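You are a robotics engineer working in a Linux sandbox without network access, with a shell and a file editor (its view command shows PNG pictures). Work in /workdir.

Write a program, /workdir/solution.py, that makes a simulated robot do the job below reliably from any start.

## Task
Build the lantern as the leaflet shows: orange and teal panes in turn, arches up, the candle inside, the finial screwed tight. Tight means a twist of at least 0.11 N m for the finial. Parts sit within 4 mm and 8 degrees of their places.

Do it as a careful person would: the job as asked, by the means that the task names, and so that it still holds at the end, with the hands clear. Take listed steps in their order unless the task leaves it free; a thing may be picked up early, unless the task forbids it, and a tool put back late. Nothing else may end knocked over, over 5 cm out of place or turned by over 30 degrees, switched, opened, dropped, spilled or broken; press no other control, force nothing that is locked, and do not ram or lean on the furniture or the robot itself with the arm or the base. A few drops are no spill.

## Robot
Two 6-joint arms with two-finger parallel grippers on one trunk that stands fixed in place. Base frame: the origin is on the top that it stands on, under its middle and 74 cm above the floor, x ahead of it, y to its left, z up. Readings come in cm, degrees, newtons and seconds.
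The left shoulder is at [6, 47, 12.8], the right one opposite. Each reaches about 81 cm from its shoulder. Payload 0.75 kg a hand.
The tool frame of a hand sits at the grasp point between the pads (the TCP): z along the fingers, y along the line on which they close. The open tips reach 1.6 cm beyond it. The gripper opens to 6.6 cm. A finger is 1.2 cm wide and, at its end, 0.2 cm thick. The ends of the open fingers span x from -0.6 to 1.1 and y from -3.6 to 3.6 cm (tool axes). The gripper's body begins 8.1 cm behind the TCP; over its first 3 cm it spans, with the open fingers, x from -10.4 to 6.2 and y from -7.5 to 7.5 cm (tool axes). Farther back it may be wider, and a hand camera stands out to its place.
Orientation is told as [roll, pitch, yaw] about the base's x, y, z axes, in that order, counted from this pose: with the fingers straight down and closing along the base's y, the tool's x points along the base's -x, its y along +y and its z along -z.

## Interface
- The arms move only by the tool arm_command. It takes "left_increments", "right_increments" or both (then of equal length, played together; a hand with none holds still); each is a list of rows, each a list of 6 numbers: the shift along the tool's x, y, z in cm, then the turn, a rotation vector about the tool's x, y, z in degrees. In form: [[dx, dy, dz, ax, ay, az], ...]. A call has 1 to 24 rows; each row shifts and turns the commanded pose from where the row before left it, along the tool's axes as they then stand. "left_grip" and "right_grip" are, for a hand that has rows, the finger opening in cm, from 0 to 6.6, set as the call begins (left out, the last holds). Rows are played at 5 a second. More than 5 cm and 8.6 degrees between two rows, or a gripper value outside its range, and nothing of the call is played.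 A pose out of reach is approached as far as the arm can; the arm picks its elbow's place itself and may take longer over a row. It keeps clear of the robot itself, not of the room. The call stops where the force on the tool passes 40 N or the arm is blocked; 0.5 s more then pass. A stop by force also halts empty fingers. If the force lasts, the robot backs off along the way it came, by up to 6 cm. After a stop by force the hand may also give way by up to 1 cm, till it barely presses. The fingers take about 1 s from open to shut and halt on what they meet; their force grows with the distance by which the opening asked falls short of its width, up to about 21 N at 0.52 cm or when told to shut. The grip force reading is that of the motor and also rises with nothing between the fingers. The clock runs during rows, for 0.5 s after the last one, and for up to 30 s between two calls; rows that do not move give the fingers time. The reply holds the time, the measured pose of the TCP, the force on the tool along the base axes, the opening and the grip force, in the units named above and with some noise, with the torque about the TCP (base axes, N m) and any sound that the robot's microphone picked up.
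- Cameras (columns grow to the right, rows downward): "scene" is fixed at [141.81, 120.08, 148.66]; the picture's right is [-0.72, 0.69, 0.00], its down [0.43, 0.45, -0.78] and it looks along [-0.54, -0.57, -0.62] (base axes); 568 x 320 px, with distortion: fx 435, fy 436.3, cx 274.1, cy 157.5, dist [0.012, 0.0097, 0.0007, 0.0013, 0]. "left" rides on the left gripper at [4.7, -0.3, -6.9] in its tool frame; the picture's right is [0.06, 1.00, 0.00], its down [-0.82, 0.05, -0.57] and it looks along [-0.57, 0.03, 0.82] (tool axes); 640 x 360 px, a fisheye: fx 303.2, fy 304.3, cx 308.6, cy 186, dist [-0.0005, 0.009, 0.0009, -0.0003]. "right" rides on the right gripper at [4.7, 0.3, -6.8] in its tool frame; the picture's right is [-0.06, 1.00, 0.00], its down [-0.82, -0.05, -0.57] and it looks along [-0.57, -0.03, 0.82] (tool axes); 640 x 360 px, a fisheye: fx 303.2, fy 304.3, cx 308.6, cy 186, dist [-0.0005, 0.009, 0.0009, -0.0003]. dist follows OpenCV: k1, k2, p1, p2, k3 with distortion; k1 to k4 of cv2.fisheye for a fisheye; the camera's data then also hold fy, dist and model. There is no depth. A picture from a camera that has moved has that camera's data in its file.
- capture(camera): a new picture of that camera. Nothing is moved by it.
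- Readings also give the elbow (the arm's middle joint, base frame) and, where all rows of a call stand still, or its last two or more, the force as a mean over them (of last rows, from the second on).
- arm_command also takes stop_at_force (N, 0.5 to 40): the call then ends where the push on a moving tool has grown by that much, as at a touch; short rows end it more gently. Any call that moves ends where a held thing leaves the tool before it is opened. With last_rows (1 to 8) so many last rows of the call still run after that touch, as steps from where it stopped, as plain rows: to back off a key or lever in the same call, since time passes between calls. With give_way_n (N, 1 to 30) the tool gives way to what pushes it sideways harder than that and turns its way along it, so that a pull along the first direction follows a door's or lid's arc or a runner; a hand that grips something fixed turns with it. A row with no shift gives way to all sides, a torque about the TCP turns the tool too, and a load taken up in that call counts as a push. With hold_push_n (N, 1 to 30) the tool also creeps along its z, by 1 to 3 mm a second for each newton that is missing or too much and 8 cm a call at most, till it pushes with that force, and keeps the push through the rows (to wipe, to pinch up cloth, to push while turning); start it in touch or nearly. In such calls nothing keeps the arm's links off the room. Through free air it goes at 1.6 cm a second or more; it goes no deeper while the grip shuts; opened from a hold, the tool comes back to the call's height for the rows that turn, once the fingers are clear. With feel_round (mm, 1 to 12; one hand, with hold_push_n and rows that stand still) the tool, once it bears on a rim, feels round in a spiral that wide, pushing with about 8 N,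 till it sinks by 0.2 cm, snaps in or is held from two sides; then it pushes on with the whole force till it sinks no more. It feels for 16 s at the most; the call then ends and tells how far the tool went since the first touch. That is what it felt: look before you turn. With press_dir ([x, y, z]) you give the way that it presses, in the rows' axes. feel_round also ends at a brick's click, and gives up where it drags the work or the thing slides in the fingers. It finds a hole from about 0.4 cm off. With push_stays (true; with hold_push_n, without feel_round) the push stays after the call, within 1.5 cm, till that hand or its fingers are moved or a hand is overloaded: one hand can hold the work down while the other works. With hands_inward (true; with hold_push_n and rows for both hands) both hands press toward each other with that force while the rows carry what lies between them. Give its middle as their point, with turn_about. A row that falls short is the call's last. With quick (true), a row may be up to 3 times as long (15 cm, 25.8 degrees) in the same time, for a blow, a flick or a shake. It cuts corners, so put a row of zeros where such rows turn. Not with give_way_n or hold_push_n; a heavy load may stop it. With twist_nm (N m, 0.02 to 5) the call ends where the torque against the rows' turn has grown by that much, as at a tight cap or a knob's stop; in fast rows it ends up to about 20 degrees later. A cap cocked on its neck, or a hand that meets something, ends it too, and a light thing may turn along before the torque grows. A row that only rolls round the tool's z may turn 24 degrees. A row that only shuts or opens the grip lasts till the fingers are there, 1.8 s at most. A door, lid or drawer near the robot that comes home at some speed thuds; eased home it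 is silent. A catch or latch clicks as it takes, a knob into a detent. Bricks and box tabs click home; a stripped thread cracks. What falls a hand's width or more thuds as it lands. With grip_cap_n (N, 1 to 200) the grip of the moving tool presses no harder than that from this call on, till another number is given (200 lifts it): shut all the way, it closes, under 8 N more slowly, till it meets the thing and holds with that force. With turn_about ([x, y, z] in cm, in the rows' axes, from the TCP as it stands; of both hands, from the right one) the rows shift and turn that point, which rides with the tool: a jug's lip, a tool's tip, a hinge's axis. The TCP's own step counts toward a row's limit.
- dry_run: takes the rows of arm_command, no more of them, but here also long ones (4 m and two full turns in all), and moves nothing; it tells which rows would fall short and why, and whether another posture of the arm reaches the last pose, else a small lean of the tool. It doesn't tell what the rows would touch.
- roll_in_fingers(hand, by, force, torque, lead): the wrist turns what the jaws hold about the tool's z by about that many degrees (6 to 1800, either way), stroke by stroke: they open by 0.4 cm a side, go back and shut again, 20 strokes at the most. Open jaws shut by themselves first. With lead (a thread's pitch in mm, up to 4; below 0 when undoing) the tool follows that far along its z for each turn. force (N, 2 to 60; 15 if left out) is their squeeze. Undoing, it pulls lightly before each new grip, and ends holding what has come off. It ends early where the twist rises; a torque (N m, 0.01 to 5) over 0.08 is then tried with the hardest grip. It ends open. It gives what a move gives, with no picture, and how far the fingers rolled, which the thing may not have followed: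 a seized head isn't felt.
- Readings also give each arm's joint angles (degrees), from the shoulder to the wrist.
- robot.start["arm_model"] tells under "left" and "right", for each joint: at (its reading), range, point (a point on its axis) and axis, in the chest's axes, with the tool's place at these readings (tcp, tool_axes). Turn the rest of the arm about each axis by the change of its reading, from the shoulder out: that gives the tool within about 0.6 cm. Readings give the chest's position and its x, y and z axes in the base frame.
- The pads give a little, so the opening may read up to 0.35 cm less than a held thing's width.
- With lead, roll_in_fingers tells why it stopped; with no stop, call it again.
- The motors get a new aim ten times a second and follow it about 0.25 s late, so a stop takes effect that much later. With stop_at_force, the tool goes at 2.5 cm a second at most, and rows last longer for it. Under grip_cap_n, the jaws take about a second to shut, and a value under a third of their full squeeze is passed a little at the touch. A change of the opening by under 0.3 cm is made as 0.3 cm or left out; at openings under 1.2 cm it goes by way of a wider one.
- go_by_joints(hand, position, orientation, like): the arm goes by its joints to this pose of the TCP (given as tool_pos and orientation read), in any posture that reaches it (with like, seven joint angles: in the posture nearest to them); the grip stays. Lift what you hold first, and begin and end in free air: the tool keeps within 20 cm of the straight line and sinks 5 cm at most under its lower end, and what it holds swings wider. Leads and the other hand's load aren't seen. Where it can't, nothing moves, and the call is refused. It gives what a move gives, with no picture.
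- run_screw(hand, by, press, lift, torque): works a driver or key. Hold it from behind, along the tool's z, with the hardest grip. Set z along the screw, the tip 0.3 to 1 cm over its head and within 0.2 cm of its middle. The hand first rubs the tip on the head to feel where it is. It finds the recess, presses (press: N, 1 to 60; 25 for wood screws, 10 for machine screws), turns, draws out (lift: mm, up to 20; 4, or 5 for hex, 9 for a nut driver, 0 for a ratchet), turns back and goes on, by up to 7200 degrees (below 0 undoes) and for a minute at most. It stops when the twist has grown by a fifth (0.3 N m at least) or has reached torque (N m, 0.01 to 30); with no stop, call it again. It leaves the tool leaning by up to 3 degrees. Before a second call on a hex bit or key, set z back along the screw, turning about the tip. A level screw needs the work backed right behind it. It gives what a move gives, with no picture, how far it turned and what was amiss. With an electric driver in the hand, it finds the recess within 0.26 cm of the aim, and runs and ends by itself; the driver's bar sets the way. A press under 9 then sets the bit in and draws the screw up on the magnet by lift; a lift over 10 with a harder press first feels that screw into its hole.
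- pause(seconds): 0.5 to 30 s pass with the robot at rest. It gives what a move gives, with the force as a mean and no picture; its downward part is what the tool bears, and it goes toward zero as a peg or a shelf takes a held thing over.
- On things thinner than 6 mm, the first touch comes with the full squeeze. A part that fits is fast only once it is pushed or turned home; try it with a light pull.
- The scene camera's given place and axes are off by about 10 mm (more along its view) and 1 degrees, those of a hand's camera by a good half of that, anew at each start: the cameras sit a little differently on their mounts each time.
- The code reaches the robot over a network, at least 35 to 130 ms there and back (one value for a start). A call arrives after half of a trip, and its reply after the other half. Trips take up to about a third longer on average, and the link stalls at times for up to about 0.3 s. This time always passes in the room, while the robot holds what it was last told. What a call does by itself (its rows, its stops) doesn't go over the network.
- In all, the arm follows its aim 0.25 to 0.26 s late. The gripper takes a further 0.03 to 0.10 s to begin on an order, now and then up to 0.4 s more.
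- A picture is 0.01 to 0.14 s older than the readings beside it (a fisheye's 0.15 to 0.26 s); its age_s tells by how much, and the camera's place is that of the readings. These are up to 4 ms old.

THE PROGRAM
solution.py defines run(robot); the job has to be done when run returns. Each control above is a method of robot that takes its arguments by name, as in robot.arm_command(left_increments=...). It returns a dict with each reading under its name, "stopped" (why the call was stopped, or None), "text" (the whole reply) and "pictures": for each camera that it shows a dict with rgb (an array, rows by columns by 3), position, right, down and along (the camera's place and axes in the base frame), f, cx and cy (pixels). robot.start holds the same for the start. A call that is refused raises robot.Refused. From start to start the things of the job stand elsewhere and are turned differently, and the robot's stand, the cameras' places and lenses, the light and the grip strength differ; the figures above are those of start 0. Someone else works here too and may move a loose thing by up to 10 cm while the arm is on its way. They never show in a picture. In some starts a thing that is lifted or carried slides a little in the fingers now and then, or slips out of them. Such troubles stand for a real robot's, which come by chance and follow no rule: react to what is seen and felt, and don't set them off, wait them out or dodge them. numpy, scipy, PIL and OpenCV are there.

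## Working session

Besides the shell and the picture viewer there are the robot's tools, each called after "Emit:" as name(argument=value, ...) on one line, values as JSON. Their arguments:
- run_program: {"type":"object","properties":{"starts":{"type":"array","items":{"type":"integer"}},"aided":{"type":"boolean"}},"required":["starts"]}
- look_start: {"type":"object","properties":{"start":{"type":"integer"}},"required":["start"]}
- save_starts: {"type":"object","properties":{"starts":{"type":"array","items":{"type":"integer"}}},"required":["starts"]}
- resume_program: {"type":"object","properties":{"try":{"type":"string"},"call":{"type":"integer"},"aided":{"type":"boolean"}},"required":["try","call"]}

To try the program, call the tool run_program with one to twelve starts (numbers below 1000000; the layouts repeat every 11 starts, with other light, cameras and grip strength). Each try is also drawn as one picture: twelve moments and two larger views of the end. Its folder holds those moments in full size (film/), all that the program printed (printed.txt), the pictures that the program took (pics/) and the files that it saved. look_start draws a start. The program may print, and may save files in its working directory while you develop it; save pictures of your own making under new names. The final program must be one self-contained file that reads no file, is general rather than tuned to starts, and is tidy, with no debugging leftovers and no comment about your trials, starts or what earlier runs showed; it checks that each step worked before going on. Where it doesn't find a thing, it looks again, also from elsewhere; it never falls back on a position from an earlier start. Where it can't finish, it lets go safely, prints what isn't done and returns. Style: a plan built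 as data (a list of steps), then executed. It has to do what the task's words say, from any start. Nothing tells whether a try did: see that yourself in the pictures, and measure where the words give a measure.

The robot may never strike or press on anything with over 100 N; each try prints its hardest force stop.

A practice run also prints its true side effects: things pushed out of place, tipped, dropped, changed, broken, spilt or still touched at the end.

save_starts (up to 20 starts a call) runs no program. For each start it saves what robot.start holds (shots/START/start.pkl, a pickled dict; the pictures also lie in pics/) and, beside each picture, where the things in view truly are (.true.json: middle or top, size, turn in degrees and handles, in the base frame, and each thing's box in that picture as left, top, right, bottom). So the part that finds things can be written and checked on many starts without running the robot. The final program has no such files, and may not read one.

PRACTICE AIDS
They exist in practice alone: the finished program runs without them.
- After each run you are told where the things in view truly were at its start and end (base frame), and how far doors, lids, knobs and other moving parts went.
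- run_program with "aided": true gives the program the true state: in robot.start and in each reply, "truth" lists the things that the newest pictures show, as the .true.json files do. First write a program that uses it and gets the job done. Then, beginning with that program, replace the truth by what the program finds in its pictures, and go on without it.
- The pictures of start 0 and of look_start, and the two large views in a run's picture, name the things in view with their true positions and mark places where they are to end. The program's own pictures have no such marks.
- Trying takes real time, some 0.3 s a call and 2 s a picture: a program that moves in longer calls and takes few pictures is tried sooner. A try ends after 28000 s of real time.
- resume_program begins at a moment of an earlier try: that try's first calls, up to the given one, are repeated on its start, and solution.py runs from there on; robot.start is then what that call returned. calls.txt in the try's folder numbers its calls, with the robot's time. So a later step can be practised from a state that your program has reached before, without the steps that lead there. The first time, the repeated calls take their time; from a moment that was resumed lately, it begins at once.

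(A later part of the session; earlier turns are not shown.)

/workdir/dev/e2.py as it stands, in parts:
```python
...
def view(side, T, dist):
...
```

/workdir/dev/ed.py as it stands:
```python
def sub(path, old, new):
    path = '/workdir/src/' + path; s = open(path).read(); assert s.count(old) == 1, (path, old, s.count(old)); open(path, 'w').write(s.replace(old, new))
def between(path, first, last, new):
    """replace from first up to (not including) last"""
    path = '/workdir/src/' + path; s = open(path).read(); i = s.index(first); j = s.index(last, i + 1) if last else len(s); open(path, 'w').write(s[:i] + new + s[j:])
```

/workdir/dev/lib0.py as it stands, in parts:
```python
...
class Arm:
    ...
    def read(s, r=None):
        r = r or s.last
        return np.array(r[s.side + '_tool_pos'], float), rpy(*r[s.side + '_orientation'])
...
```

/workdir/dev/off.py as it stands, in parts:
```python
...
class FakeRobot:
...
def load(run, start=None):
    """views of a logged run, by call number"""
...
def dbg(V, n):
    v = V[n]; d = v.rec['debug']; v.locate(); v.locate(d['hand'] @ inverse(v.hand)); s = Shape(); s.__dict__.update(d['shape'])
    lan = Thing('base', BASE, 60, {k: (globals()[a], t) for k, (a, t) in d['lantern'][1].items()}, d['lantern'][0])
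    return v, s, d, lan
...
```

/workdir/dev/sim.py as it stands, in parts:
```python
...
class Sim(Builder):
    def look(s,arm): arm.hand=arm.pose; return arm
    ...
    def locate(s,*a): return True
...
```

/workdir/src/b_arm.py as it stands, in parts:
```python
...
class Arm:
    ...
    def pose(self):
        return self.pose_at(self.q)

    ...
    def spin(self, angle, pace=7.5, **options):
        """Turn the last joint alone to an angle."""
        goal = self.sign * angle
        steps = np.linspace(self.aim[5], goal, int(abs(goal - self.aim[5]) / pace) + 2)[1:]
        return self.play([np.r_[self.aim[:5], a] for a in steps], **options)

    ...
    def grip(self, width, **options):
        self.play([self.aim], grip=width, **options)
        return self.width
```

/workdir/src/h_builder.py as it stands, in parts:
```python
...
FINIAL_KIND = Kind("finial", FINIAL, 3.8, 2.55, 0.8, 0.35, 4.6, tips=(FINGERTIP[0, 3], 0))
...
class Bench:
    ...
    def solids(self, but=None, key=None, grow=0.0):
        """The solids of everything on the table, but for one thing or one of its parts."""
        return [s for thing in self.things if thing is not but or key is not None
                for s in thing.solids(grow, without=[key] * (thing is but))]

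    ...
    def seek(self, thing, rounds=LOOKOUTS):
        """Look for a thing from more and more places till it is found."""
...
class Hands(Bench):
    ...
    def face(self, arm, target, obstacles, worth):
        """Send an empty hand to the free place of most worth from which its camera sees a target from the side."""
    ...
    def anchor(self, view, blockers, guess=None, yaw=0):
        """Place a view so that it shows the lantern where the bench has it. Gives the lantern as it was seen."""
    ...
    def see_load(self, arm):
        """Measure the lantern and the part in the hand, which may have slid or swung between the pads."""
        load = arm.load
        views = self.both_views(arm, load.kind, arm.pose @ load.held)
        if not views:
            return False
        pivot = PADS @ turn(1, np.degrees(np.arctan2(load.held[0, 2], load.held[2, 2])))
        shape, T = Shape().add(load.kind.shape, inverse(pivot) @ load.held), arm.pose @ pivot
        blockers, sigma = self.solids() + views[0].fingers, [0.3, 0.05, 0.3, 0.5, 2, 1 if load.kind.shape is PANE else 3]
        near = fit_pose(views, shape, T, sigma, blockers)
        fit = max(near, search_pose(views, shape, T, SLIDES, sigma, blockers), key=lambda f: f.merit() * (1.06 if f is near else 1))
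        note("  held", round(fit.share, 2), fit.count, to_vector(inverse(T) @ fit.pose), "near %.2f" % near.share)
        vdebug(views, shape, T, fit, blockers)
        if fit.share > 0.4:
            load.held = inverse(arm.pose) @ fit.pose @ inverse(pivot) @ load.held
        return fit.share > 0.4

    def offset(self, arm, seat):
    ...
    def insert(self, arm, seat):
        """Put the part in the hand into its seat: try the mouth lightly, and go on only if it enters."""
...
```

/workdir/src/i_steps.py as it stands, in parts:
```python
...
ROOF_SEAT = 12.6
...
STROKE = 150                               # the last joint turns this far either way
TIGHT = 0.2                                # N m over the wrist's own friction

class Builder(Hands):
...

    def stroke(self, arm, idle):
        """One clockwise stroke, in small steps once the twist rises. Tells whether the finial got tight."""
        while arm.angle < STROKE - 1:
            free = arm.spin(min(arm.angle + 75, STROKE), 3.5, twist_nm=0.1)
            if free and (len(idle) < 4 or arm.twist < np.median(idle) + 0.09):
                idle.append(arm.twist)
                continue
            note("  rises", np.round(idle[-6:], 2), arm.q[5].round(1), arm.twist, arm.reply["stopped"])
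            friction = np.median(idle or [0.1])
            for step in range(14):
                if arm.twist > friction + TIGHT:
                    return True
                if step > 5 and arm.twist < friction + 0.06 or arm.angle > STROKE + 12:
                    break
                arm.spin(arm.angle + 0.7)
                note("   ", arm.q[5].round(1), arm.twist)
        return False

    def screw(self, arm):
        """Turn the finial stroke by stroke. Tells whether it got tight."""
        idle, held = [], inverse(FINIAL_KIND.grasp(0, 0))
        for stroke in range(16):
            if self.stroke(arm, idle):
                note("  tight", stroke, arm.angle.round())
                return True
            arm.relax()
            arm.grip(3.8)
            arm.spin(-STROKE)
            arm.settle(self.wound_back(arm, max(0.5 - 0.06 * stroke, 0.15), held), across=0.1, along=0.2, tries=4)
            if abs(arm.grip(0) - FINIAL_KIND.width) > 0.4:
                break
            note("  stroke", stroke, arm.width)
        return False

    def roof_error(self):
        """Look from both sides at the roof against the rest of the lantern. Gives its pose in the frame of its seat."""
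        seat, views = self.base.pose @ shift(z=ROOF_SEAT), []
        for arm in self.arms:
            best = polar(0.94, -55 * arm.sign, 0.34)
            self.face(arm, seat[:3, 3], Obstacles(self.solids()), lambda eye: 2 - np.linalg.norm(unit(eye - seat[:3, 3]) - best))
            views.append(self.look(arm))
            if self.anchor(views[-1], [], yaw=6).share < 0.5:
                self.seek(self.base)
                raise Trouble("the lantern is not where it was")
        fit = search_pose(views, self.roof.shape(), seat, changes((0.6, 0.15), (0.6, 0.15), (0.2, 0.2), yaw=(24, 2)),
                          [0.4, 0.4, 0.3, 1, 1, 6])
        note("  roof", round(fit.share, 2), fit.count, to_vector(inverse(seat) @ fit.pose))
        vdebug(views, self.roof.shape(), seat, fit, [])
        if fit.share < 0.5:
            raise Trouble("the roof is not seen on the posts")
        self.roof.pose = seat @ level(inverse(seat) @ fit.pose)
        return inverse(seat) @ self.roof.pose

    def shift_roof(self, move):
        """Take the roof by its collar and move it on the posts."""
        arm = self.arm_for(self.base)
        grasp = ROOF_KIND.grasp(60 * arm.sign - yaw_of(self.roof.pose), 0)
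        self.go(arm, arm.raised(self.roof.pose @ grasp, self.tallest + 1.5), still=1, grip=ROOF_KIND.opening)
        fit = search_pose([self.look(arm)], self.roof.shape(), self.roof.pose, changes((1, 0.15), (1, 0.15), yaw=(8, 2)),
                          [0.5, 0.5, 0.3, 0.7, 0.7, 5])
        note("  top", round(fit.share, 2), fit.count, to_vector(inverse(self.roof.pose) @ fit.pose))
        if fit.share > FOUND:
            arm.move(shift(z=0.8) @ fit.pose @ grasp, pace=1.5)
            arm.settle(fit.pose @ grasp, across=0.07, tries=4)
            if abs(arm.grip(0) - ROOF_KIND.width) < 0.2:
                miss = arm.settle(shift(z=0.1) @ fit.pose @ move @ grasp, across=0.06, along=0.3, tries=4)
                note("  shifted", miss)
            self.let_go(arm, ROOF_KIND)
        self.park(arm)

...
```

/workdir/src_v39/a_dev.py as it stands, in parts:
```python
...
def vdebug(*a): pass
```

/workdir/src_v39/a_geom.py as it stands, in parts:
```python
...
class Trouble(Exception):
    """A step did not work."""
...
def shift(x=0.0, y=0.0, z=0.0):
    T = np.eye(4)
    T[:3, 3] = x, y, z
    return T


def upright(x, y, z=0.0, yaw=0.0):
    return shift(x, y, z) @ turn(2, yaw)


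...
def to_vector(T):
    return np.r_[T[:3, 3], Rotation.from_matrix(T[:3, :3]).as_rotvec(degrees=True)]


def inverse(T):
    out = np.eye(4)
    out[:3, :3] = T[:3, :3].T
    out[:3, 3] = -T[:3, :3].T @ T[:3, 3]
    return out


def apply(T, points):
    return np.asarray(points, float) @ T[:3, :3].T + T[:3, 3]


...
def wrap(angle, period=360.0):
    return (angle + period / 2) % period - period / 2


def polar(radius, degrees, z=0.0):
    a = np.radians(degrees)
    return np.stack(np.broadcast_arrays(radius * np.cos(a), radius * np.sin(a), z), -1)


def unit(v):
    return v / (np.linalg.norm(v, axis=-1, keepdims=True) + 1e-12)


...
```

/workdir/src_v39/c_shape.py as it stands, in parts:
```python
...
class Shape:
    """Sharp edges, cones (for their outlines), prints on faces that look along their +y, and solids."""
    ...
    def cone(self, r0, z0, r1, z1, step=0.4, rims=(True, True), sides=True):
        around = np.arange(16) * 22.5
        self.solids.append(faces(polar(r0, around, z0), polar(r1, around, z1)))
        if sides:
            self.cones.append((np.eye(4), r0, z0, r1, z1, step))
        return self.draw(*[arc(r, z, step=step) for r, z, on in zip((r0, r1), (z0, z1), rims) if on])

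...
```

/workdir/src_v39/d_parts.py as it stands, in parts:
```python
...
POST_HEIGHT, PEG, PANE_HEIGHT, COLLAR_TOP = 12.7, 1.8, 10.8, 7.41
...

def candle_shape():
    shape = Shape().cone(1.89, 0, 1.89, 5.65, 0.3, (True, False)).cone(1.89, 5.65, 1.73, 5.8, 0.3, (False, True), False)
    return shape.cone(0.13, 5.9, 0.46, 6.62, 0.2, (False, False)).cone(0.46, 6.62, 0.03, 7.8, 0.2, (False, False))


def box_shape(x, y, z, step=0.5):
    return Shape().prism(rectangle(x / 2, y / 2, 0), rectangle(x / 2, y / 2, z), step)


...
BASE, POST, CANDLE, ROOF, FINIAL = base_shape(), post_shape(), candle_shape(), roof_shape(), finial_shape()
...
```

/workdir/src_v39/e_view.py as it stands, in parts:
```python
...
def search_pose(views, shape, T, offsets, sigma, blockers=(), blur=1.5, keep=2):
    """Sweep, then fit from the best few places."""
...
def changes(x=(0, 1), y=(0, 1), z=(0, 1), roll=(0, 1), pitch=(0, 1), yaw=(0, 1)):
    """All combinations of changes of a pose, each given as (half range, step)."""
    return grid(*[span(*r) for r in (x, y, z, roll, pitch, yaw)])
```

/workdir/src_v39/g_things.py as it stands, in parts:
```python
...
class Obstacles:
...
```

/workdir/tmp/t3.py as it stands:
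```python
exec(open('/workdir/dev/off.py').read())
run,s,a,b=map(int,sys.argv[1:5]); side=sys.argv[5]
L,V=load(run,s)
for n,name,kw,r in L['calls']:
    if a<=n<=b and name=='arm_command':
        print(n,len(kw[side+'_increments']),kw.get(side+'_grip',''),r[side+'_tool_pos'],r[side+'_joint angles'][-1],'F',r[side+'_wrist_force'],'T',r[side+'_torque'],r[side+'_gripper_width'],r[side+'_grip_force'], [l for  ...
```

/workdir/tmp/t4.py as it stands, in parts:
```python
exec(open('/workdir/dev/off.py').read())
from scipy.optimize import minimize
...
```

View /workdir/tmp/m.png

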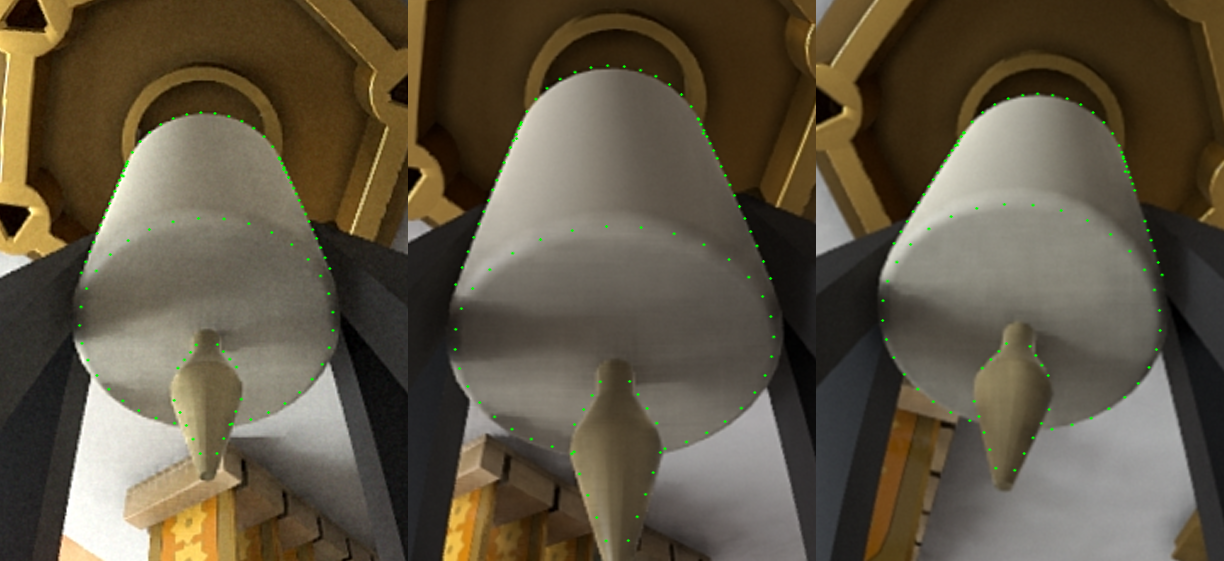

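```bash
cd /workdir && python - <<'E'
import sys; sys.path.insert(0,'/workdir/dev')
from ed import *
I='i_steps.py'
between('d_parts.py','def candle_shape','def box_shape','''def candle_shape():
    shape = Shape().cone(1.9, 0.1, 1.9, 5.35, 0.3, (True, False)).cone(1.9, 5.35, 1.76, 5.6, 0.3, (False, True), False)
    return shape.cone(0.13, 5.8, 0.46, 6.62, 0.2, (False, False)).cone(0.46, 6.62, 0.06, 7.75, 0.2, (False, False))


''')
sub(I,'TIGHT = 0.2                                # N m','TIGHT = 0.17                               # N m')
between(I,'    def stroke(self','    def screw(self','''    def stroke(self, arm, idle):
        """One clockwise stroke, in small steps while the twist is up. Tells whether the finial got tight."""
        while arm.angle < STROKE - 1:
            free = arm.spin(min(arm.angle + 75, STROKE), 3.5, twist_nm=0.07)
            if free and (len(idle) < 4 or arm.twist < np.median(idle) + 0.065):
                idle.append(arm.twist)
                continue
            note("  rises", np.round(np.median(idle or [0]), 2), arm.q[5].round(1), arm.twist, "S" * bool(arm.reply["stopped"]))
            twists = [0.0] * 5
            while arm.angle < STROKE + 15 and (len(twists) < 14 or np.mean(twists[-6:]) > 0.045):
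                arm.spin(arm.angle + 0.8)
                twists.append(arm.twist - np.median(idle or [0.06]))
                note("   ", arm.q[5].round(1), arm.twist)
                if np.mean(twists[-6:]) > TIGHT or twists[-1] > TIGHT + 0.12:
                    return True
        return False

''')
sub(I,'if abs(arm.grip(0) - FINIAL_KIND.width) > 0.4:','if abs(arm.grip(0) - FINIAL_KIND.width) > 0.25:')
between(I,'    def roof_error(self','    def shift_roof(self','''    def see_roof(self, view, seat):
        """How far a side view shows the roof from its seat, and how much to trust that in each direction."""
        if self.anchor(view, [], yaw=6).share < 0.5:
            self.seek(self.base)
            raise Trouble("the lantern is not where it was")
        offsets = changes((0.6, 0.15), (0.6, 0.15), (0.3, 0.15), yaw=(24, 2))
        fit = search_pose([view], self.roof.shape(), seat, offsets, [0.4, 0.4, 0.3, 1, 1, 6], keep=3)
        note("  roof", round(fit.share, 2), fit.count, to_vector(inverse(seat) @ fit.pose))
        vdebug([view], self.roof.shape(), seat, fit, [])
        if fit.share < 0.45:
            raise Trouble("the roof is not seen on the posts")
        along = unit(apply(inverse(seat), view.eye) * [1, 1, 0])
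        return to_vector(inverse(seat) @ fit.pose)[[0, 1, 5]], np.eye(3) - 0.9 * np.outer(along, along)

    def roof_error(self):
        """Look from both sides at the roof against the rest of the lantern. Gives its pose in the frame of its seat."""
        seat, sightings = self.base.pose @ shift(z=ROOF_SEAT), []
        for arm in self.arms:
            best = polar(0.94, -55 * arm.sign, 0.34)
            self.face(arm, seat[:3, 3], Obstacles(self.solids()), lambda eye: 2 - np.linalg.norm(unit(eye - seat[:3, 3]) - best))
            sightings.append(self.see_roof(self.look(arm), seat))
        x, y, yaw = np.linalg.solve(sum(trust for _, trust in sightings), sum(trust @ miss for miss, trust in sightings))
        note("  error", np.array([x, y, yaw]), (seat[:3, :3] @ [x, y, 0])[:2])
        self.roof.pose = seat @ upright(x, y, 0, yaw)
        return upright(x, y, 0, yaw)

''')
E
cat > tmp/t1.py <<'E'
exec(open('/workdir/dev/off.py').read())
def note(*a): pass
for run,s in [(40,253),(40,254),(40,256),(40,260)]:
    L,V=load(run,s)
    ns=[n for n in V.ns if V.recs[n].get('debug') and (V.recs[n]['debug']['lantern'][1].get('roof') is None) and len(V.recs[n]['debug']['lantern'][1])==13 and n>640]
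    for a,c in zip(ns[::2],ns[1::2]):
        b=Builder(FakeRobot(L['start'])); S=[]
        for n in (a,c):
            v,sh,d,lan=dbg(V,n); v.locate()
            b.base.pose,b.base.parts=lan.pose,lan.parts; seat=lan.pose@shift(z=ROOF_SEAT); b.roof.pose=seat; b.roof.parts={'f':(FINIAL,shift(z=COLLAR_TOP))}
            out=[]; note=lambda *a: out.append(a)
            S.append(b.see_roof(v,seat)); print('   %.2f'%out[-1][1],out[-1][3].round(2),end='')
        x,y,yaw=np.linalg.solve(sum(t for _,t in S),sum(t@m for m,t in S))
        T=V.recs[c]['truth']; ba=[t for t in T if 'base' in t['name']][0]; ro=[t for t in T if 'roof' in t['name']][0]
        print('\n',s,(seat[:3,:3]@[x,y,0])[:2].round(2),round(yaw,1),'true',np.round(np.array(ro['centre'])-ba['centre'],2)[:2],wrap(ro['yaw']-ba['yaw'],60))
E
python tmp/t1.py
```

```text
   0.63 [ 0.22  0.04 -0.07 -0.09  0.23 -2.85]   0.63 [ 0.11 -0.26  0.03  0.43 -0.09 -3.53]
 253 [0.11 0.09] -3.2 true [0.  0.1] -4.0
   0.56 [ 0.29 -0.    0.1  -0.37  0.57 -5.42]   0.71 [-0.05 -0.34  0.09  1.17 -0.21 -6.45]
 254 [0.07 0.06] -5.9 true [0.1 0. ] -6.0
   0.51 [ 0.24 -0.03  0.08 -0.12  0.63 -5.59]   0.70 [-0.08 -0.35  0.08  1.07 -0.2  -6.45]
 254 [0.07 0.01] -6.0 true [0.1 0. ] -6.0
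   0.54 [ 0.23 -0.01  0.1  -0.23  0.78 -5.53]   0.68 [-0.06 -0.34  0.07  1.09 -0.26 -6.52]
 254 [0.07 0.04] -6.0 true [0.1 0. ] -6.0
   0.49 [ 0.2   0.    0.09 -0.33  0.85 -5.95]   0.70 [-0.07 -0.34  0.08  1.12 -0.2  -6.34]
 254 [0.06 0.04] -6.1 true [0.1 0. ] -6.0
   0.70 [ 0.28  0.17  0.15 -0.39  0.08 -5.59]   0.69 [ 0.09 -0.23  0.09  1.35  0.34 -5.87]
 256 [ 0.06 -0.01] -5.7 true [0.1 0. ] -7.0
   0.72 [ 0.24  0.15  0.1  -0.73  0.38 -5.53]   0.63 [ 0.17 -0.44  0.15  1.08  0.23 -6.01]
 256 [ 0.06 -0.03] -5.8 true [0.1 0. ] -7.0
   0.73 [ 0.28  0.16  0.15 -0.46  0.24 -5.61]   0.68 [ 0.09 -0.22  0.08  1.32  0.3  -5.81]
 256 [ 0.06 -0.01] -5.7 true [0.1 0. ] -7.0
   0.74 [ 0.23  0.11 -0.08 -0.38 -0.17 -0.25]   0.70 [ 0.13 -0.14 -0.02  0.31 -0.07 -0.66]
 256 [0.1  0.02] -0.5 true [0.1 0. ] -1.0
   0.68 [ 0.11  0.24  0.03 -0.87  0.3  -5.9 ]   0.66 [ 0.3  -0.21  0.07  0.31  0.32 -6.61]
 260 [0.07 0.04] -6.3 true [0. 0.] -6.0
   0.65 [-0.07  0.02 -0.15 -0.47  0.26 -0.61]   0.68 [-0.06  0.07 -0.19  0.13 -0.11 -1.18]
 260 [-0.04  0.07] -0.9 true [-0.1  0.1] -1.0
```

```bash
cd /workdir && sed -i 's/        if fit.share < 0.45:\n            raise Trouble("the roof/XX/' src/i_steps.py && python - <<'E'
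import sys; sys.path.insert(0,'/workdir/dev')
from ed import *
sub('i_steps.py','if fit.share < 0.45:','if fit.share < 0.35:')
sub('h_builder.py','''        if fit.share > 0.4:
            load.held''','''        if fit.share > 0.45:
            load.held''')
sub('h_builder.py','return fit.share > 0.4\n','return fit.share > 0.45\n')
E
dev/build.sh
```

```text
(no output)
```

Emit:
run_program(starts=[255,259,257,258,261,262], aided=true)

```text
start 255: the program ran to its end; ended at 1349 s after 741 calls; force stops 0; side effects: none; picture: runs/041_start255/film.png
truly, at the start (base frame, cm): lantern base middle [14.7, -7.2, 1.3], turned 86.0 degrees; lantern post middle [26.0, -33.0, 7.1], turned 151.0 degrees; orange pane middle [24.3, 11.5, 5.9], turned 158.0 degrees; lantern post middle [28.4, -28.7, 7.1], turned 151.0 degrees; orange pane middle [25.7, 14.8, 5.9], turned 158.0 degrees; lantern post middle [30.9, -24.3, 7.1], turned 151.0 degrees; orange pane middle [27.0, 18.1, 5.9], turned 158.0 degrees; lantern post middle [21.6, -30.6, 7.1], turned 151.0 degrees; teal pane middle [28.4, 21.5, 5.9], turned 158.0 degrees; lantern post middle [24.1, -26.2, 7.1], turned 151.0 degrees; teal pane middle [29.7, 24.8, 5.9], turned 158.0 degrees; lantern post middle [26.5, -21.9, 7.1], turned 151.0 degrees; teal pane middle [31.0, 28.2, 5.9], turned 158.0 degrees; lantern roof middle [2.3, 24.1, 4.1], turned 77.0 degrees; post block middle [26.2, -27.4, 1.2], turned 61.0 degrees; pane rack middle [27.7, 19.8, 1.1], turned 68.0 degrees
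truly, at the end (base frame, cm): lantern base middle [16.9, 0.9, 1.3], turned 105.0 degrees; lantern post middle [12.3, -3.7, 7.3], turned -136.0 degrees; orange pane middle [18.4, 6.3, 8.0], turned 164.0 degrees; lantern post middle [15.3, 7.2, 7.3], turned 104.0 degrees; orange pane middle [20.8, -3.1, 8.0], turned 44.0 degrees; lantern post middle [18.6, -5.4, 7.3], turned 165.0 degrees; lantern post middle [23.2, -0.8, 7.3], turned -136.0 degrees; teal pane middle [15.4, -4.5, 8.0], turned -15.0 degrees; lantern post middle [21.5, 5.5, 7.3], turned 164.0 degrees; teal pane middle [22.3, 2.2, 8.0], turned 104.0 degrees; lantern roof middle [16.8, 0.8, 16.7], turned 44.0 degrees; finial middle [16.8, 0.8, 21.8], turned -114.0 degrees; post block middle [26.2, -27.5, 1.2], turned 61.0 degrees; pane rack middle [27.7, 19.8, 1.1], turned 68.0 degrees
DONE ["575  STOPPED stopped in row 4 (right hand): the force on the tool changed by as much as was asked; the commanded pose now lies on the row's line, as far along as the tool got"]

start 259: the program ran to its end; ended at 1344 s after 758 calls; force stops 0; side effects: none; picture: runs/041_start259/film.png
truly, at the start (base frame, cm): lantern base middle [15.9, -3.9, 1.3], turned 75.0 degrees; lantern post middle [23.1, -33.6, 7.1], turned 164.0 degrees; orange pane middle [19.7, 10.2, 5.9], turned 179.0 degrees; lantern post middle [24.5, -28.8, 7.1], turned 164.0 degrees; orange pane middle [19.8, 13.8, 5.9], turned 179.0 degrees; lantern post middle [25.9, -24.0, 7.1], turned 164.0 degrees; orange pane middle [19.8, 17.4, 5.9], turned 179.0 degrees; lantern post middle [18.3, -32.3, 7.1], turned 164.0 degrees; teal pane middle [19.9, 21.0, 5.9], turned 179.0 degrees; lantern post middle [19.7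, -27.5, 7.1], turned 164.0 degrees; teal pane middle [19.9, 24.6, 5.9], turned 179.0 degrees; lantern post middle [21.0, -22.7, 7.1], turned 164.0 degrees; teal pane middle [20.0, 28.2, 5.9], turned 179.0 degrees; battery candle middle [11.1, -25.3, 3.9], turned 58.0 degrees; lantern roof middle [5.4, 21.7, 4.1], turned 93.0 degrees; finial middle [1.5, -27.3, 1.9], turned 85.0 degrees
truly, at the end (base frame, cm): lantern base middle [17.2, -0.6, 1.3], turned 102.0 degrees; lantern post middle [12.4, -5.0, 7.3], turned -138.0 degrees; orange pane middle [18.9, 4.7, 8.0], turned 162.0 degrees; lantern post middle [15.8, 5.7, 7.3], turned 102.0 degrees; orange pane middle [20.9, -4.8, 8.0], turned -138.0 degrees; lantern post middle [18.6, -7.0, 7.3], turned 162.0 degrees; lantern post middle [23.3, -2.6, 7.3], turned -138.0 degrees; teal pane middle [15.4, -5.9, 8.0], turned -18.0 degrees; lantern post middle [21.9, 3.7, 7.3], turned 162.0 degrees; teal pane middle [22.6, 0.5, 8.0], turned -78.0 degrees; lantern roof middle [17.1, -0.7, 16.7], turned 162.0 degrees; finial middle [17.1, -0.7, 21.8], turned -148.0 degrees; post block middle [22.0, -28.3, 1.2], turned 74.0 degrees; pane rack middle [19.8, 19.4, 1.1], turned 90.0 degrees
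DONE []

start 257: the program did not end by itself; ended at 139 s after 60 calls; force stops 0; side effects: none; picture: runs/041_start257/film.png
truly, at the start (base frame, cm): lantern base middle [19.5, 3.9, 1.3], turned -113.0 degrees; lantern post middle [6.3, 30.7, 7.1], turned -7.0 degrees; orange pane middle [2.7, -10.3, 5.9], turned -7.0 degrees; lantern post middle [5.6, 25.7, 7.1], turned -7.0 degrees; orange pane middle [2.2, -13.9, 5.9], turned -7.0 degrees; lantern post middle [5.0, 20.8, 7.1], turned -7.0 degrees; orange pane middle [1.8, -17.4, 5.9], turned -7.0 degrees; lantern post middle [11.3, 30.1, 7.1], turned -7.0 degrees; teal pane middle [1.3, -21.0, 5.9], turned -7.0 degrees; lantern post middle [10.6, 25.1, 7.1], turned -7.0 degrees; teal pane middle [0.8, -24.6, 5.9], turned -7.0 degrees; lantern post middle [10.0, 20.1, 7.1], turned -7.0 degrees; teal pane middle [0.4, -28.2, 5.9], turned -7.0 degrees; battery candle middle [19.7, 26.3, 3.9], turned -114.0 degrees; lantern roof middle [21.1, -26.4, 4.1], turned -100.0 degrees; finial middle [30.4, 29.3, 1.9], turned -112.0 degrees
truly, at the end (base frame, cm): lantern base middle [16.8, -1.6, 1.3], turned -110.0 degrees; lantern post middle [6.3, 30.7, 7.1], turned -7.0 degrees; orange pane middle [2.7, -10.3, 5.9], turned -7.0 degrees; lantern post middle [5.6, 25.7, 7.1], turned -7.0 degrees; orange pane middle [2.2, -13.9, 5.9], turned -7.0 degrees; lantern post middle [5.0, 20.8, 7.1], turned -7.0 degrees; orange pane middle [1.8, -17.4, 5.9], turned -7.0 degrees; lantern post middle [11.3, 30.1, 7.1], turned -7.0 degrees; teal pane middle [1.3, -21.0, 5.9], turned -7.0 degrees; lantern post middle [10.6, 25.1, 7.1], turned -7.0 degrees; teal pane middle [0.8, -24.6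, 5.9], turned -7.0 degrees; lantern post middle [10.0, 20.1, 7.1], turned -7.0 degrees; teal pane middle [0.4, -28.2, 5.9], turned -7.0 degrees; battery candle middle [19.7, 26.3, 3.9], turned -114.0 degrees; lantern roof middle [21.1, -26.4, 4.1], turned -100.0 degrees; finial middle [30.4, 29.3, 1.9], turned -112.0 degrees

start 258: the program ran to its end; ended at 1415 s after 748 calls; force stops 0; side effects: none; picture: runs/041_start258/film.png
truly, at the start (base frame, cm): lantern base middle [17.7, 3.1, 1.3], turned -123.0 degrees; lantern post middle [2.1, 32.4, 7.1], turned -6.0 degrees; orange pane middle [4.8, -15.0, 5.9], turned -12.0 degrees; lantern post middle [1.6, 27.4, 7.1], turned -6.0 degrees; orange pane middle [4.1, -18.6, 5.9], turned -12.0 degrees; lantern post middle [1.1, 22.4, 7.1], turned -6.0 degrees; orange pane middle [3.3, -22.1, 5.9], turned -12.0 degrees; lantern post middle [7.1, 31.9, 7.1], turned -6.0 degrees; teal pane middle [2.6, -25.6, 5.9], turned -12.0 degrees; lantern post middle [6.6, 26.9, 7.1], turned -6.0 degrees; teal pane middle [1.8, -29.1, 5.9], turned -12.0 degrees; lantern post middle [6.1, 21.9, 7.1], turned -6.0 degrees; teal pane middle [1.1, -32.6, 5.9], turned -12.0 degrees; battery candle middle [30.8, 23.3, 3.9], turned -96.0 degrees; lantern roof middle [23.0, -20.0, 4.1], turned -82.0 degrees; finial middle [13.6, 33.4, 1.9], turned -66.0 degrees
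truly, at the end (base frame, cm): lantern base middle [17.0, -1.4, 1.3], turned -107.0 degrees; lantern post middle [18.9, 4.8, 7.3], turned 74.0 degrees; orange pane middle [15.8, 4.1, 8.0], turned 14.0 degrees; lantern post middle [10.7, -2.9, 7.3], turned 73.0 degrees; orange pane middle [12.9, -5.2, 8.0], turned -47.0 degrees; lantern post middle [15.1, -7.6, 7.3], turned 12.0 degrees; orange pane middle [22.3, -3.1, 8.0], turned 73.0 degrees; lantern post middle [12.6, 3.3, 7.3], turned 13.0 degrees; teal pane middle [11.7, 0.3, 8.0], turned 73.0 degrees; lantern post middle [23.4, 0.0, 7.3], turned -108.0 degrees; teal pane middle [18.2, -6.9, 8.0], turned -167.0 degrees; lantern post middle [21.5, -6.2, 7.3], turned -168.0 degrees; teal pane middle [21.2, 2.3, 8.0], turned 134.0 degrees; lantern roof middle [17.0, -1.5, 16.7], turned -47.0 degrees; finial middle [17.0, -1.5, 21.8], turned 96.0 degrees; post block middle [4.1, 27.3, 1.2], turned -96.0 degrees
DONE ["588  STOPPED stopped in row 4 (left hand): the force on the tool changed by as much as was asked; the commanded pose now lies on the row's line, as far along as the tool got"]

start 261: the program ran to its end; ended at 1452 s after 755 calls; force stops 1, the hardest at 47 N; side effects: none; picture: runs/041_start261/film.png
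truly, at the start (base frame, cm): lantern base middle [18.8, -1.0, 1.3], turned 94.0 degrees; lantern post middle [21.2, -29.3, 7.1], turned 154.0 degrees; orange pane middle [29.2, 12.9, 5.9], turned -165.0 degrees; lantern post middle [23.4, -24.8, 7.1], turned 154.0 degrees; orange pane middle [28.3, 16.4, 5.9], turned -165.0 degrees; lantern post middle [25.6, -20.3, 7.1], turned 154.0 degrees; orange pane middle [27.3, 19.8, 5.9], turned -165.0 degrees; lantern post middle [16.7, -27.2, 7.1], turned 154.0 degrees; teal pane middle [26.4, 23.3, 5.9], turned -165.0 degrees; lantern post middle [18.9, -22.7, 7.1], turned 154.0 degrees; teal pane middle [25.5, 26.8, 5.9], turned -165.0 degrees; lantern post middle [21.1, -18.2, 7.1], turned 154.0 degrees; teal pane middle [24.6, 30.3, 5.9], turned -165.0 degrees; battery candle middle [0.9, -17.0, 3.9], turned 58.0 degrees; lantern roof middle [8.7, 24.2, 4.1], turned 74.0 degrees; finial middle [5.9, -34.1, 1.9], turned 110.0 degrees
truly, at the end (base frame, cm): lantern base middle [16.7, 2.3, 1.3], turned 91.0 degrees; lantern post middle [11.2, -1.2, 7.3], turned -148.0 degrees; orange pane middle [19.5, 7.1, 8.0], turned 151.0 degrees; lantern post middle [11.1, 5.4, 7.3], turned 151.0 degrees; lantern post middle [16.6, 8.8, 7.3], turned -29.0 degrees; orange pane middle [19.6, -2.6, 8.0], turned 32.0 degrees; lantern post middle [16.9, -4.2, 7.3], turned 152.0 degrees; teal pane middle [13.8, 7.0, 8.0], turned 31.0 degrees; lantern post middle [22.4, -0.9, 7.3], turned -148.0 degrees; teal pane middle [14.1, -2.7, 8.0], turned 152.0 degrees; lantern post middle [22.3, 5.6, 7.3], turned 151.0 degrees; teal pane middle [22.3, 2.3, 8.0], turned 91.0 degrees; lantern roof middle [16.7, 2.2, 16.7], turned 91.0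 degrees; finial middle [16.7, 2.2, 21.8], turned -138.0 degrees; pane rack middle [26.7, 22.1, 1.1], turned 106.0 degrees; post block middle [21.1, -23.8, 1.2], turned 64.0 degrees
DONE ['54  STOPPED stopped in row 1 (right hand): the force on the tool passed its limit at 47 N (the readings are from after the stop); the commanded pose is now the measured one']

start 262: the program ran to its end; ended at 1428 s after 767 calls; force stops 1, the hardest at 45 N; side effects: none; picture: runs/041_start262/film.png
truly, at the start (base frame, cm): lantern base middle [15.0, -5.7, 1.3], turned 92.0 degrees; lantern post middle [25.4, -36.9, 7.1], turned -149.0 degrees; orange pane middle [22.1, 10.9, 5.9], turned 161.0 degrees; lantern post middle [22.8, -32.6, 7.1], turned -149.0 degrees; orange pane middle [23.3, 14.3, 5.9], turned 161.0 degrees; lantern post middle [20.3, -28.3, 7.1], turned -149.0 degrees; orange pane middle [24.5, 17.7, 5.9], turned 161.0 degrees; lantern post middle [21.1, -39.5, 7.1], turned -149.0 degrees; teal pane middle [25.6, 21.1, 5.9], turned 161.0 degrees; lantern post middle [18.5, -35.2, 7.1], turned -149.0 degrees; teal pane middle [26.8, 24.5, 5.9], turned 161.0 degrees; lantern post middle [16.0, -30.9, 7.1], turned -149.0 degrees; teal pane middle [28.0, 27.9, 5.9], turned 161.0 degrees; battery candle middle [7.4, -24.5, 3.9], turned 98.0 degrees; lantern roof middle [7.7, 15.3, 4.1], turned 94.0 degrees; finial middle [2.2, -33.6, 1.9], turned 126.0 degrees
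truly, at the end (base frame, cm): lantern base middle [16.6, 0.4, 1.3], turned 106.0 degrees; orange pane middle [18.0, 5.8, 8.0], turned 166.0 degrees; lantern post middle [21.1, 5.1, 7.3], turned -74.0 degrees; lantern post middle [14.8, 6.6, 7.3], turned 106.0 degrees; orange pane middle [20.5, -3.5, 8.0], turned 46.0 degrees; lantern post middle [18.4, -5.8, 7.3], turned 166.0 degrees; lantern post middle [12.1, -4.3, 7.3], turned -15.0 degrees; teal pane middle [15.1, -5.0, 8.0], turned 166.0 degrees; lantern post middle [22.9, -1.1, 7.3], turned -134.0 degrees; teal pane middle [22.0, 1.9, 8.0], turned 106.0 degrees; lantern roof middle [16.5, 0.3, 16.7], turned 105.0 degrees; finial middle [16.5, 0.3, 21.8], turned -103.0 degrees; post block middle [20.7, -33.9, 1.2], turned 121.0 degrees; pane rack middle [25.1, 19.4, 1.1], turned 71.0 degrees
DONE ['77  STOPPED stopped in row 1 (right hand): the force on the tool passed its limit at 45 N (the readings are from after the stop); the commanded pose is now the measured one', "605  STOPPED stopped in row 4 (right hand): the force on the tool changed by as much as was asked; the commanded pose now lies on the row's line, as far along as the tool got"]
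```

```bash
cd /workdir; ls -la runs/041_start257; cat runs/041_start257/printed.txt | tail -5; tail -5 runs/041_start257/calls.txt; dmesg 2>/dev/null | tail -3; cat /sys/fs/cgroup/memory.events /sys/fs/cgroup/memory.max /sys/fs/cgroup/memory.peak 2>/dev/null; for s in 261 262; do awk '/-- set the base/{p=1} /-- the candle/{p=0} p' runs/041_start$s/notes.txt | cut -c1-120; done; python tmp/t3.py 41 261 50 60 right;  python tmp/t3.py 41 262 72 82 right
```

```text
total 1300
drwxr-xr-x  4 agent agent    4096 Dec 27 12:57 .
drwxr-xr-x 99 agent agent    4096 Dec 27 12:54 ..
-rw-r--r--  1 agent agent    1224 Jan  1  1970 calls.txt
drwxr-xr-x  2 agent agent    4096 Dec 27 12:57 film
-rw-r--r--  1 agent agent 1216220 Jan  1  1970 film.png
drwxr-xr-x  2 agent agent    4096 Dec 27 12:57 pics
-rw-r--r--  1 agent agent       0 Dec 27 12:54 printed.txt
-rw-r--r--  1 agent agent   93056 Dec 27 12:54 solution.py
56 135.9 s arm_command
57 136.7 s arm_command
58 137.6 s arm_command
59 139.2 s arm_command
60 139.2 s capture
47-- set the base
47  goal [-2.   2.5  0. ] 0 0.6 24.9
49  sight base 0.95 253 [-0.02 -0.06 -0.02 -0.22  0.07 -0.1 ]
54  STOPPED stopped in row 1 (right hand): the force on the tool passed its limit at 47 N (the readings are from after t
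56  sight base 0.15 37 [-0.5   1.75  0.05  0.43  0.01 -1.41]
66  find base [(0.94, [16.8, 7.6]), (0.93, [16.8, 5.2]), (0.36, [16.4, 10.0])]
66  locate base 0.94 [17.03  7.13]
66  goal [ 0.  -5.5  0. ] 0 1.4 70.5
70  sight base 0.91 248 [-0.19  0.31 -0.02 -0.   -0.46  0.07]
77  slid 2 [ 0.05  0.58  0.15 -0.4   0.27 -0.34]
80  sight base 0.87 231 [-0.07  0.2   0.05 -0.13 -0.41 -1.27]
80  goal [ 0.  -0.5  0. ] 0 0.6 1.2
== state 80 set the base t=185
72-- set the base
72  goal [2. 7. 0.] 3 8.1 120.4
74  sight base 0.94 263 [-0.95 -0.7  -0.    0.05  0.08  0.05]
77  STOPPED stopped in row 1 (right hand): the force on the tool passed its limit at 45 N (the readings are from after t
81  sight base 0.17 45 [-1.79 -1.86  0.04  0.35  0.14 -8.21]
91  find base [(0.96, [13.2, -10.8])]
91  locate base 0.96 [ 13.25 -10.66]
91  goal [ 4. 11.  0.] 12 11.3 379.3
94  sight base 0.99 253 [ 0.08 -0.01  0.07  0.06  0.15  0.  ]
100  slid 1 [ 0.   -0.08  0.14 -0.04 -0.01  0.1 ]
103  sight base 0.96 263 [ 0.11  0.08  0.06 -0.    0.19 -2.75]
103  goal [ 3.5 10.5  0. ] 0 9.3 282.4
105  sight base 0.91 269 [-0.03  0.08 -0.02 -0.01 -0.2   0.02]
112  slid 2 [ 0.28  0.27  0.25  0.04  0.5  -0.68]
115  sight base 0.95 259 [-0.27 -0.1  -0.02  0.03 -0.01  4.96]
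115  goal [0.5 0.5 0. ] 0 5.5 6.4
== state 115 set the base t=244
50 3  [19.65, -1.27, 4.56] 17.7 F [2.0, 1.4, 4.1] T [-0.25, 0.0, 0.02] 6.21 0.2 []
51 1  [19.63, -1.06, 3.91] 15.2 F [0.6, -4.2, 25.8] T [-0.23, 0.89, 0.32] 6.1 0.0 []
52 1  [19.63, -1.05, 3.91] 15.2 F [-1.2, -12.2, 35.0] T [-0.18, 1.27, 0.57] 6.1 0.0 []
53 1 0.0 [17.72, 0.05, 3.91] 19.8 F [-7.9, -6.7, 28.0] T [0.09, 0.27, -0.12] 0.0 17.0 []
54 1 6.24 [20.0, -1.2, 3.95] 16.8 F [-0.5, 0.7, 0.7] T [-0.05, -0.08, 0.0] 4.7 0.1 []
55 5  [19.86, -1.25, 10.45] 17.2 F [0.5, 1.4, -6.2] T [0.29, 0.03, 0.02] 4.5 0.0 []
57 17  [10.51, -25.43, 28.48] -4.8 F [1.0, 8.9, 2.5] T [0.28, -0.13, 0.0] 4.5 0.0 []
59 12  [14.08, -23.4, 28.48] -52.4 F [-1.5, -5.6, -3.3] T [-0.22, 0.11, -0.08] 4.5 0.0 []
73 17 6.24 [14.9, -5.48, 10.05] 17.1 F [-0.2, 0.9, 5.3] T [-0.35, -0.01, 0.04] 6.2 0.0 []
75 3  [14.64, -6.58, 5.02] 17.5 F [0.7, 0.7, 5.2] T [-0.29, 0.02, 0.03] 6.2 0.0 []
76 1  [14.67, -6.37, 4.28] 19.2 F [-1.7, -4.4, 28.9] T [-1.09, -0.61, -0.35] 6.28 1.8 []
77 1  [14.7, -6.37, 4.3] 19.2 F [0.2, 1.6, 1.8] T [-0.01, -0.22, 0.04] 6.24 0.4 []
78 1 0.0 [14.68, -6.37, 4.3] 19.4 F [-0.3, -1.9, -0.3] T [0.21, 0.04, 0.01] 0.0 18.5 []
79 1 6.24 [14.63, -6.35, 4.31] 19.2 F [-1.0, -2.8, -0.5] T [0.05, -0.06, 0.0] 6.24 0.0 []
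80 5  [14.55, -6.34, 10.98] 19.0 F [0.7, 0.9, -6.3] T [0.3, -0.12, 0.01] 6.24 0.0 []
82 15  [9.47, -25.61, 28.21] -9.1 F [1.5, 7.0, 3.5] T [0.36, 0.06, 0.01] 6.24 0.0 []
```

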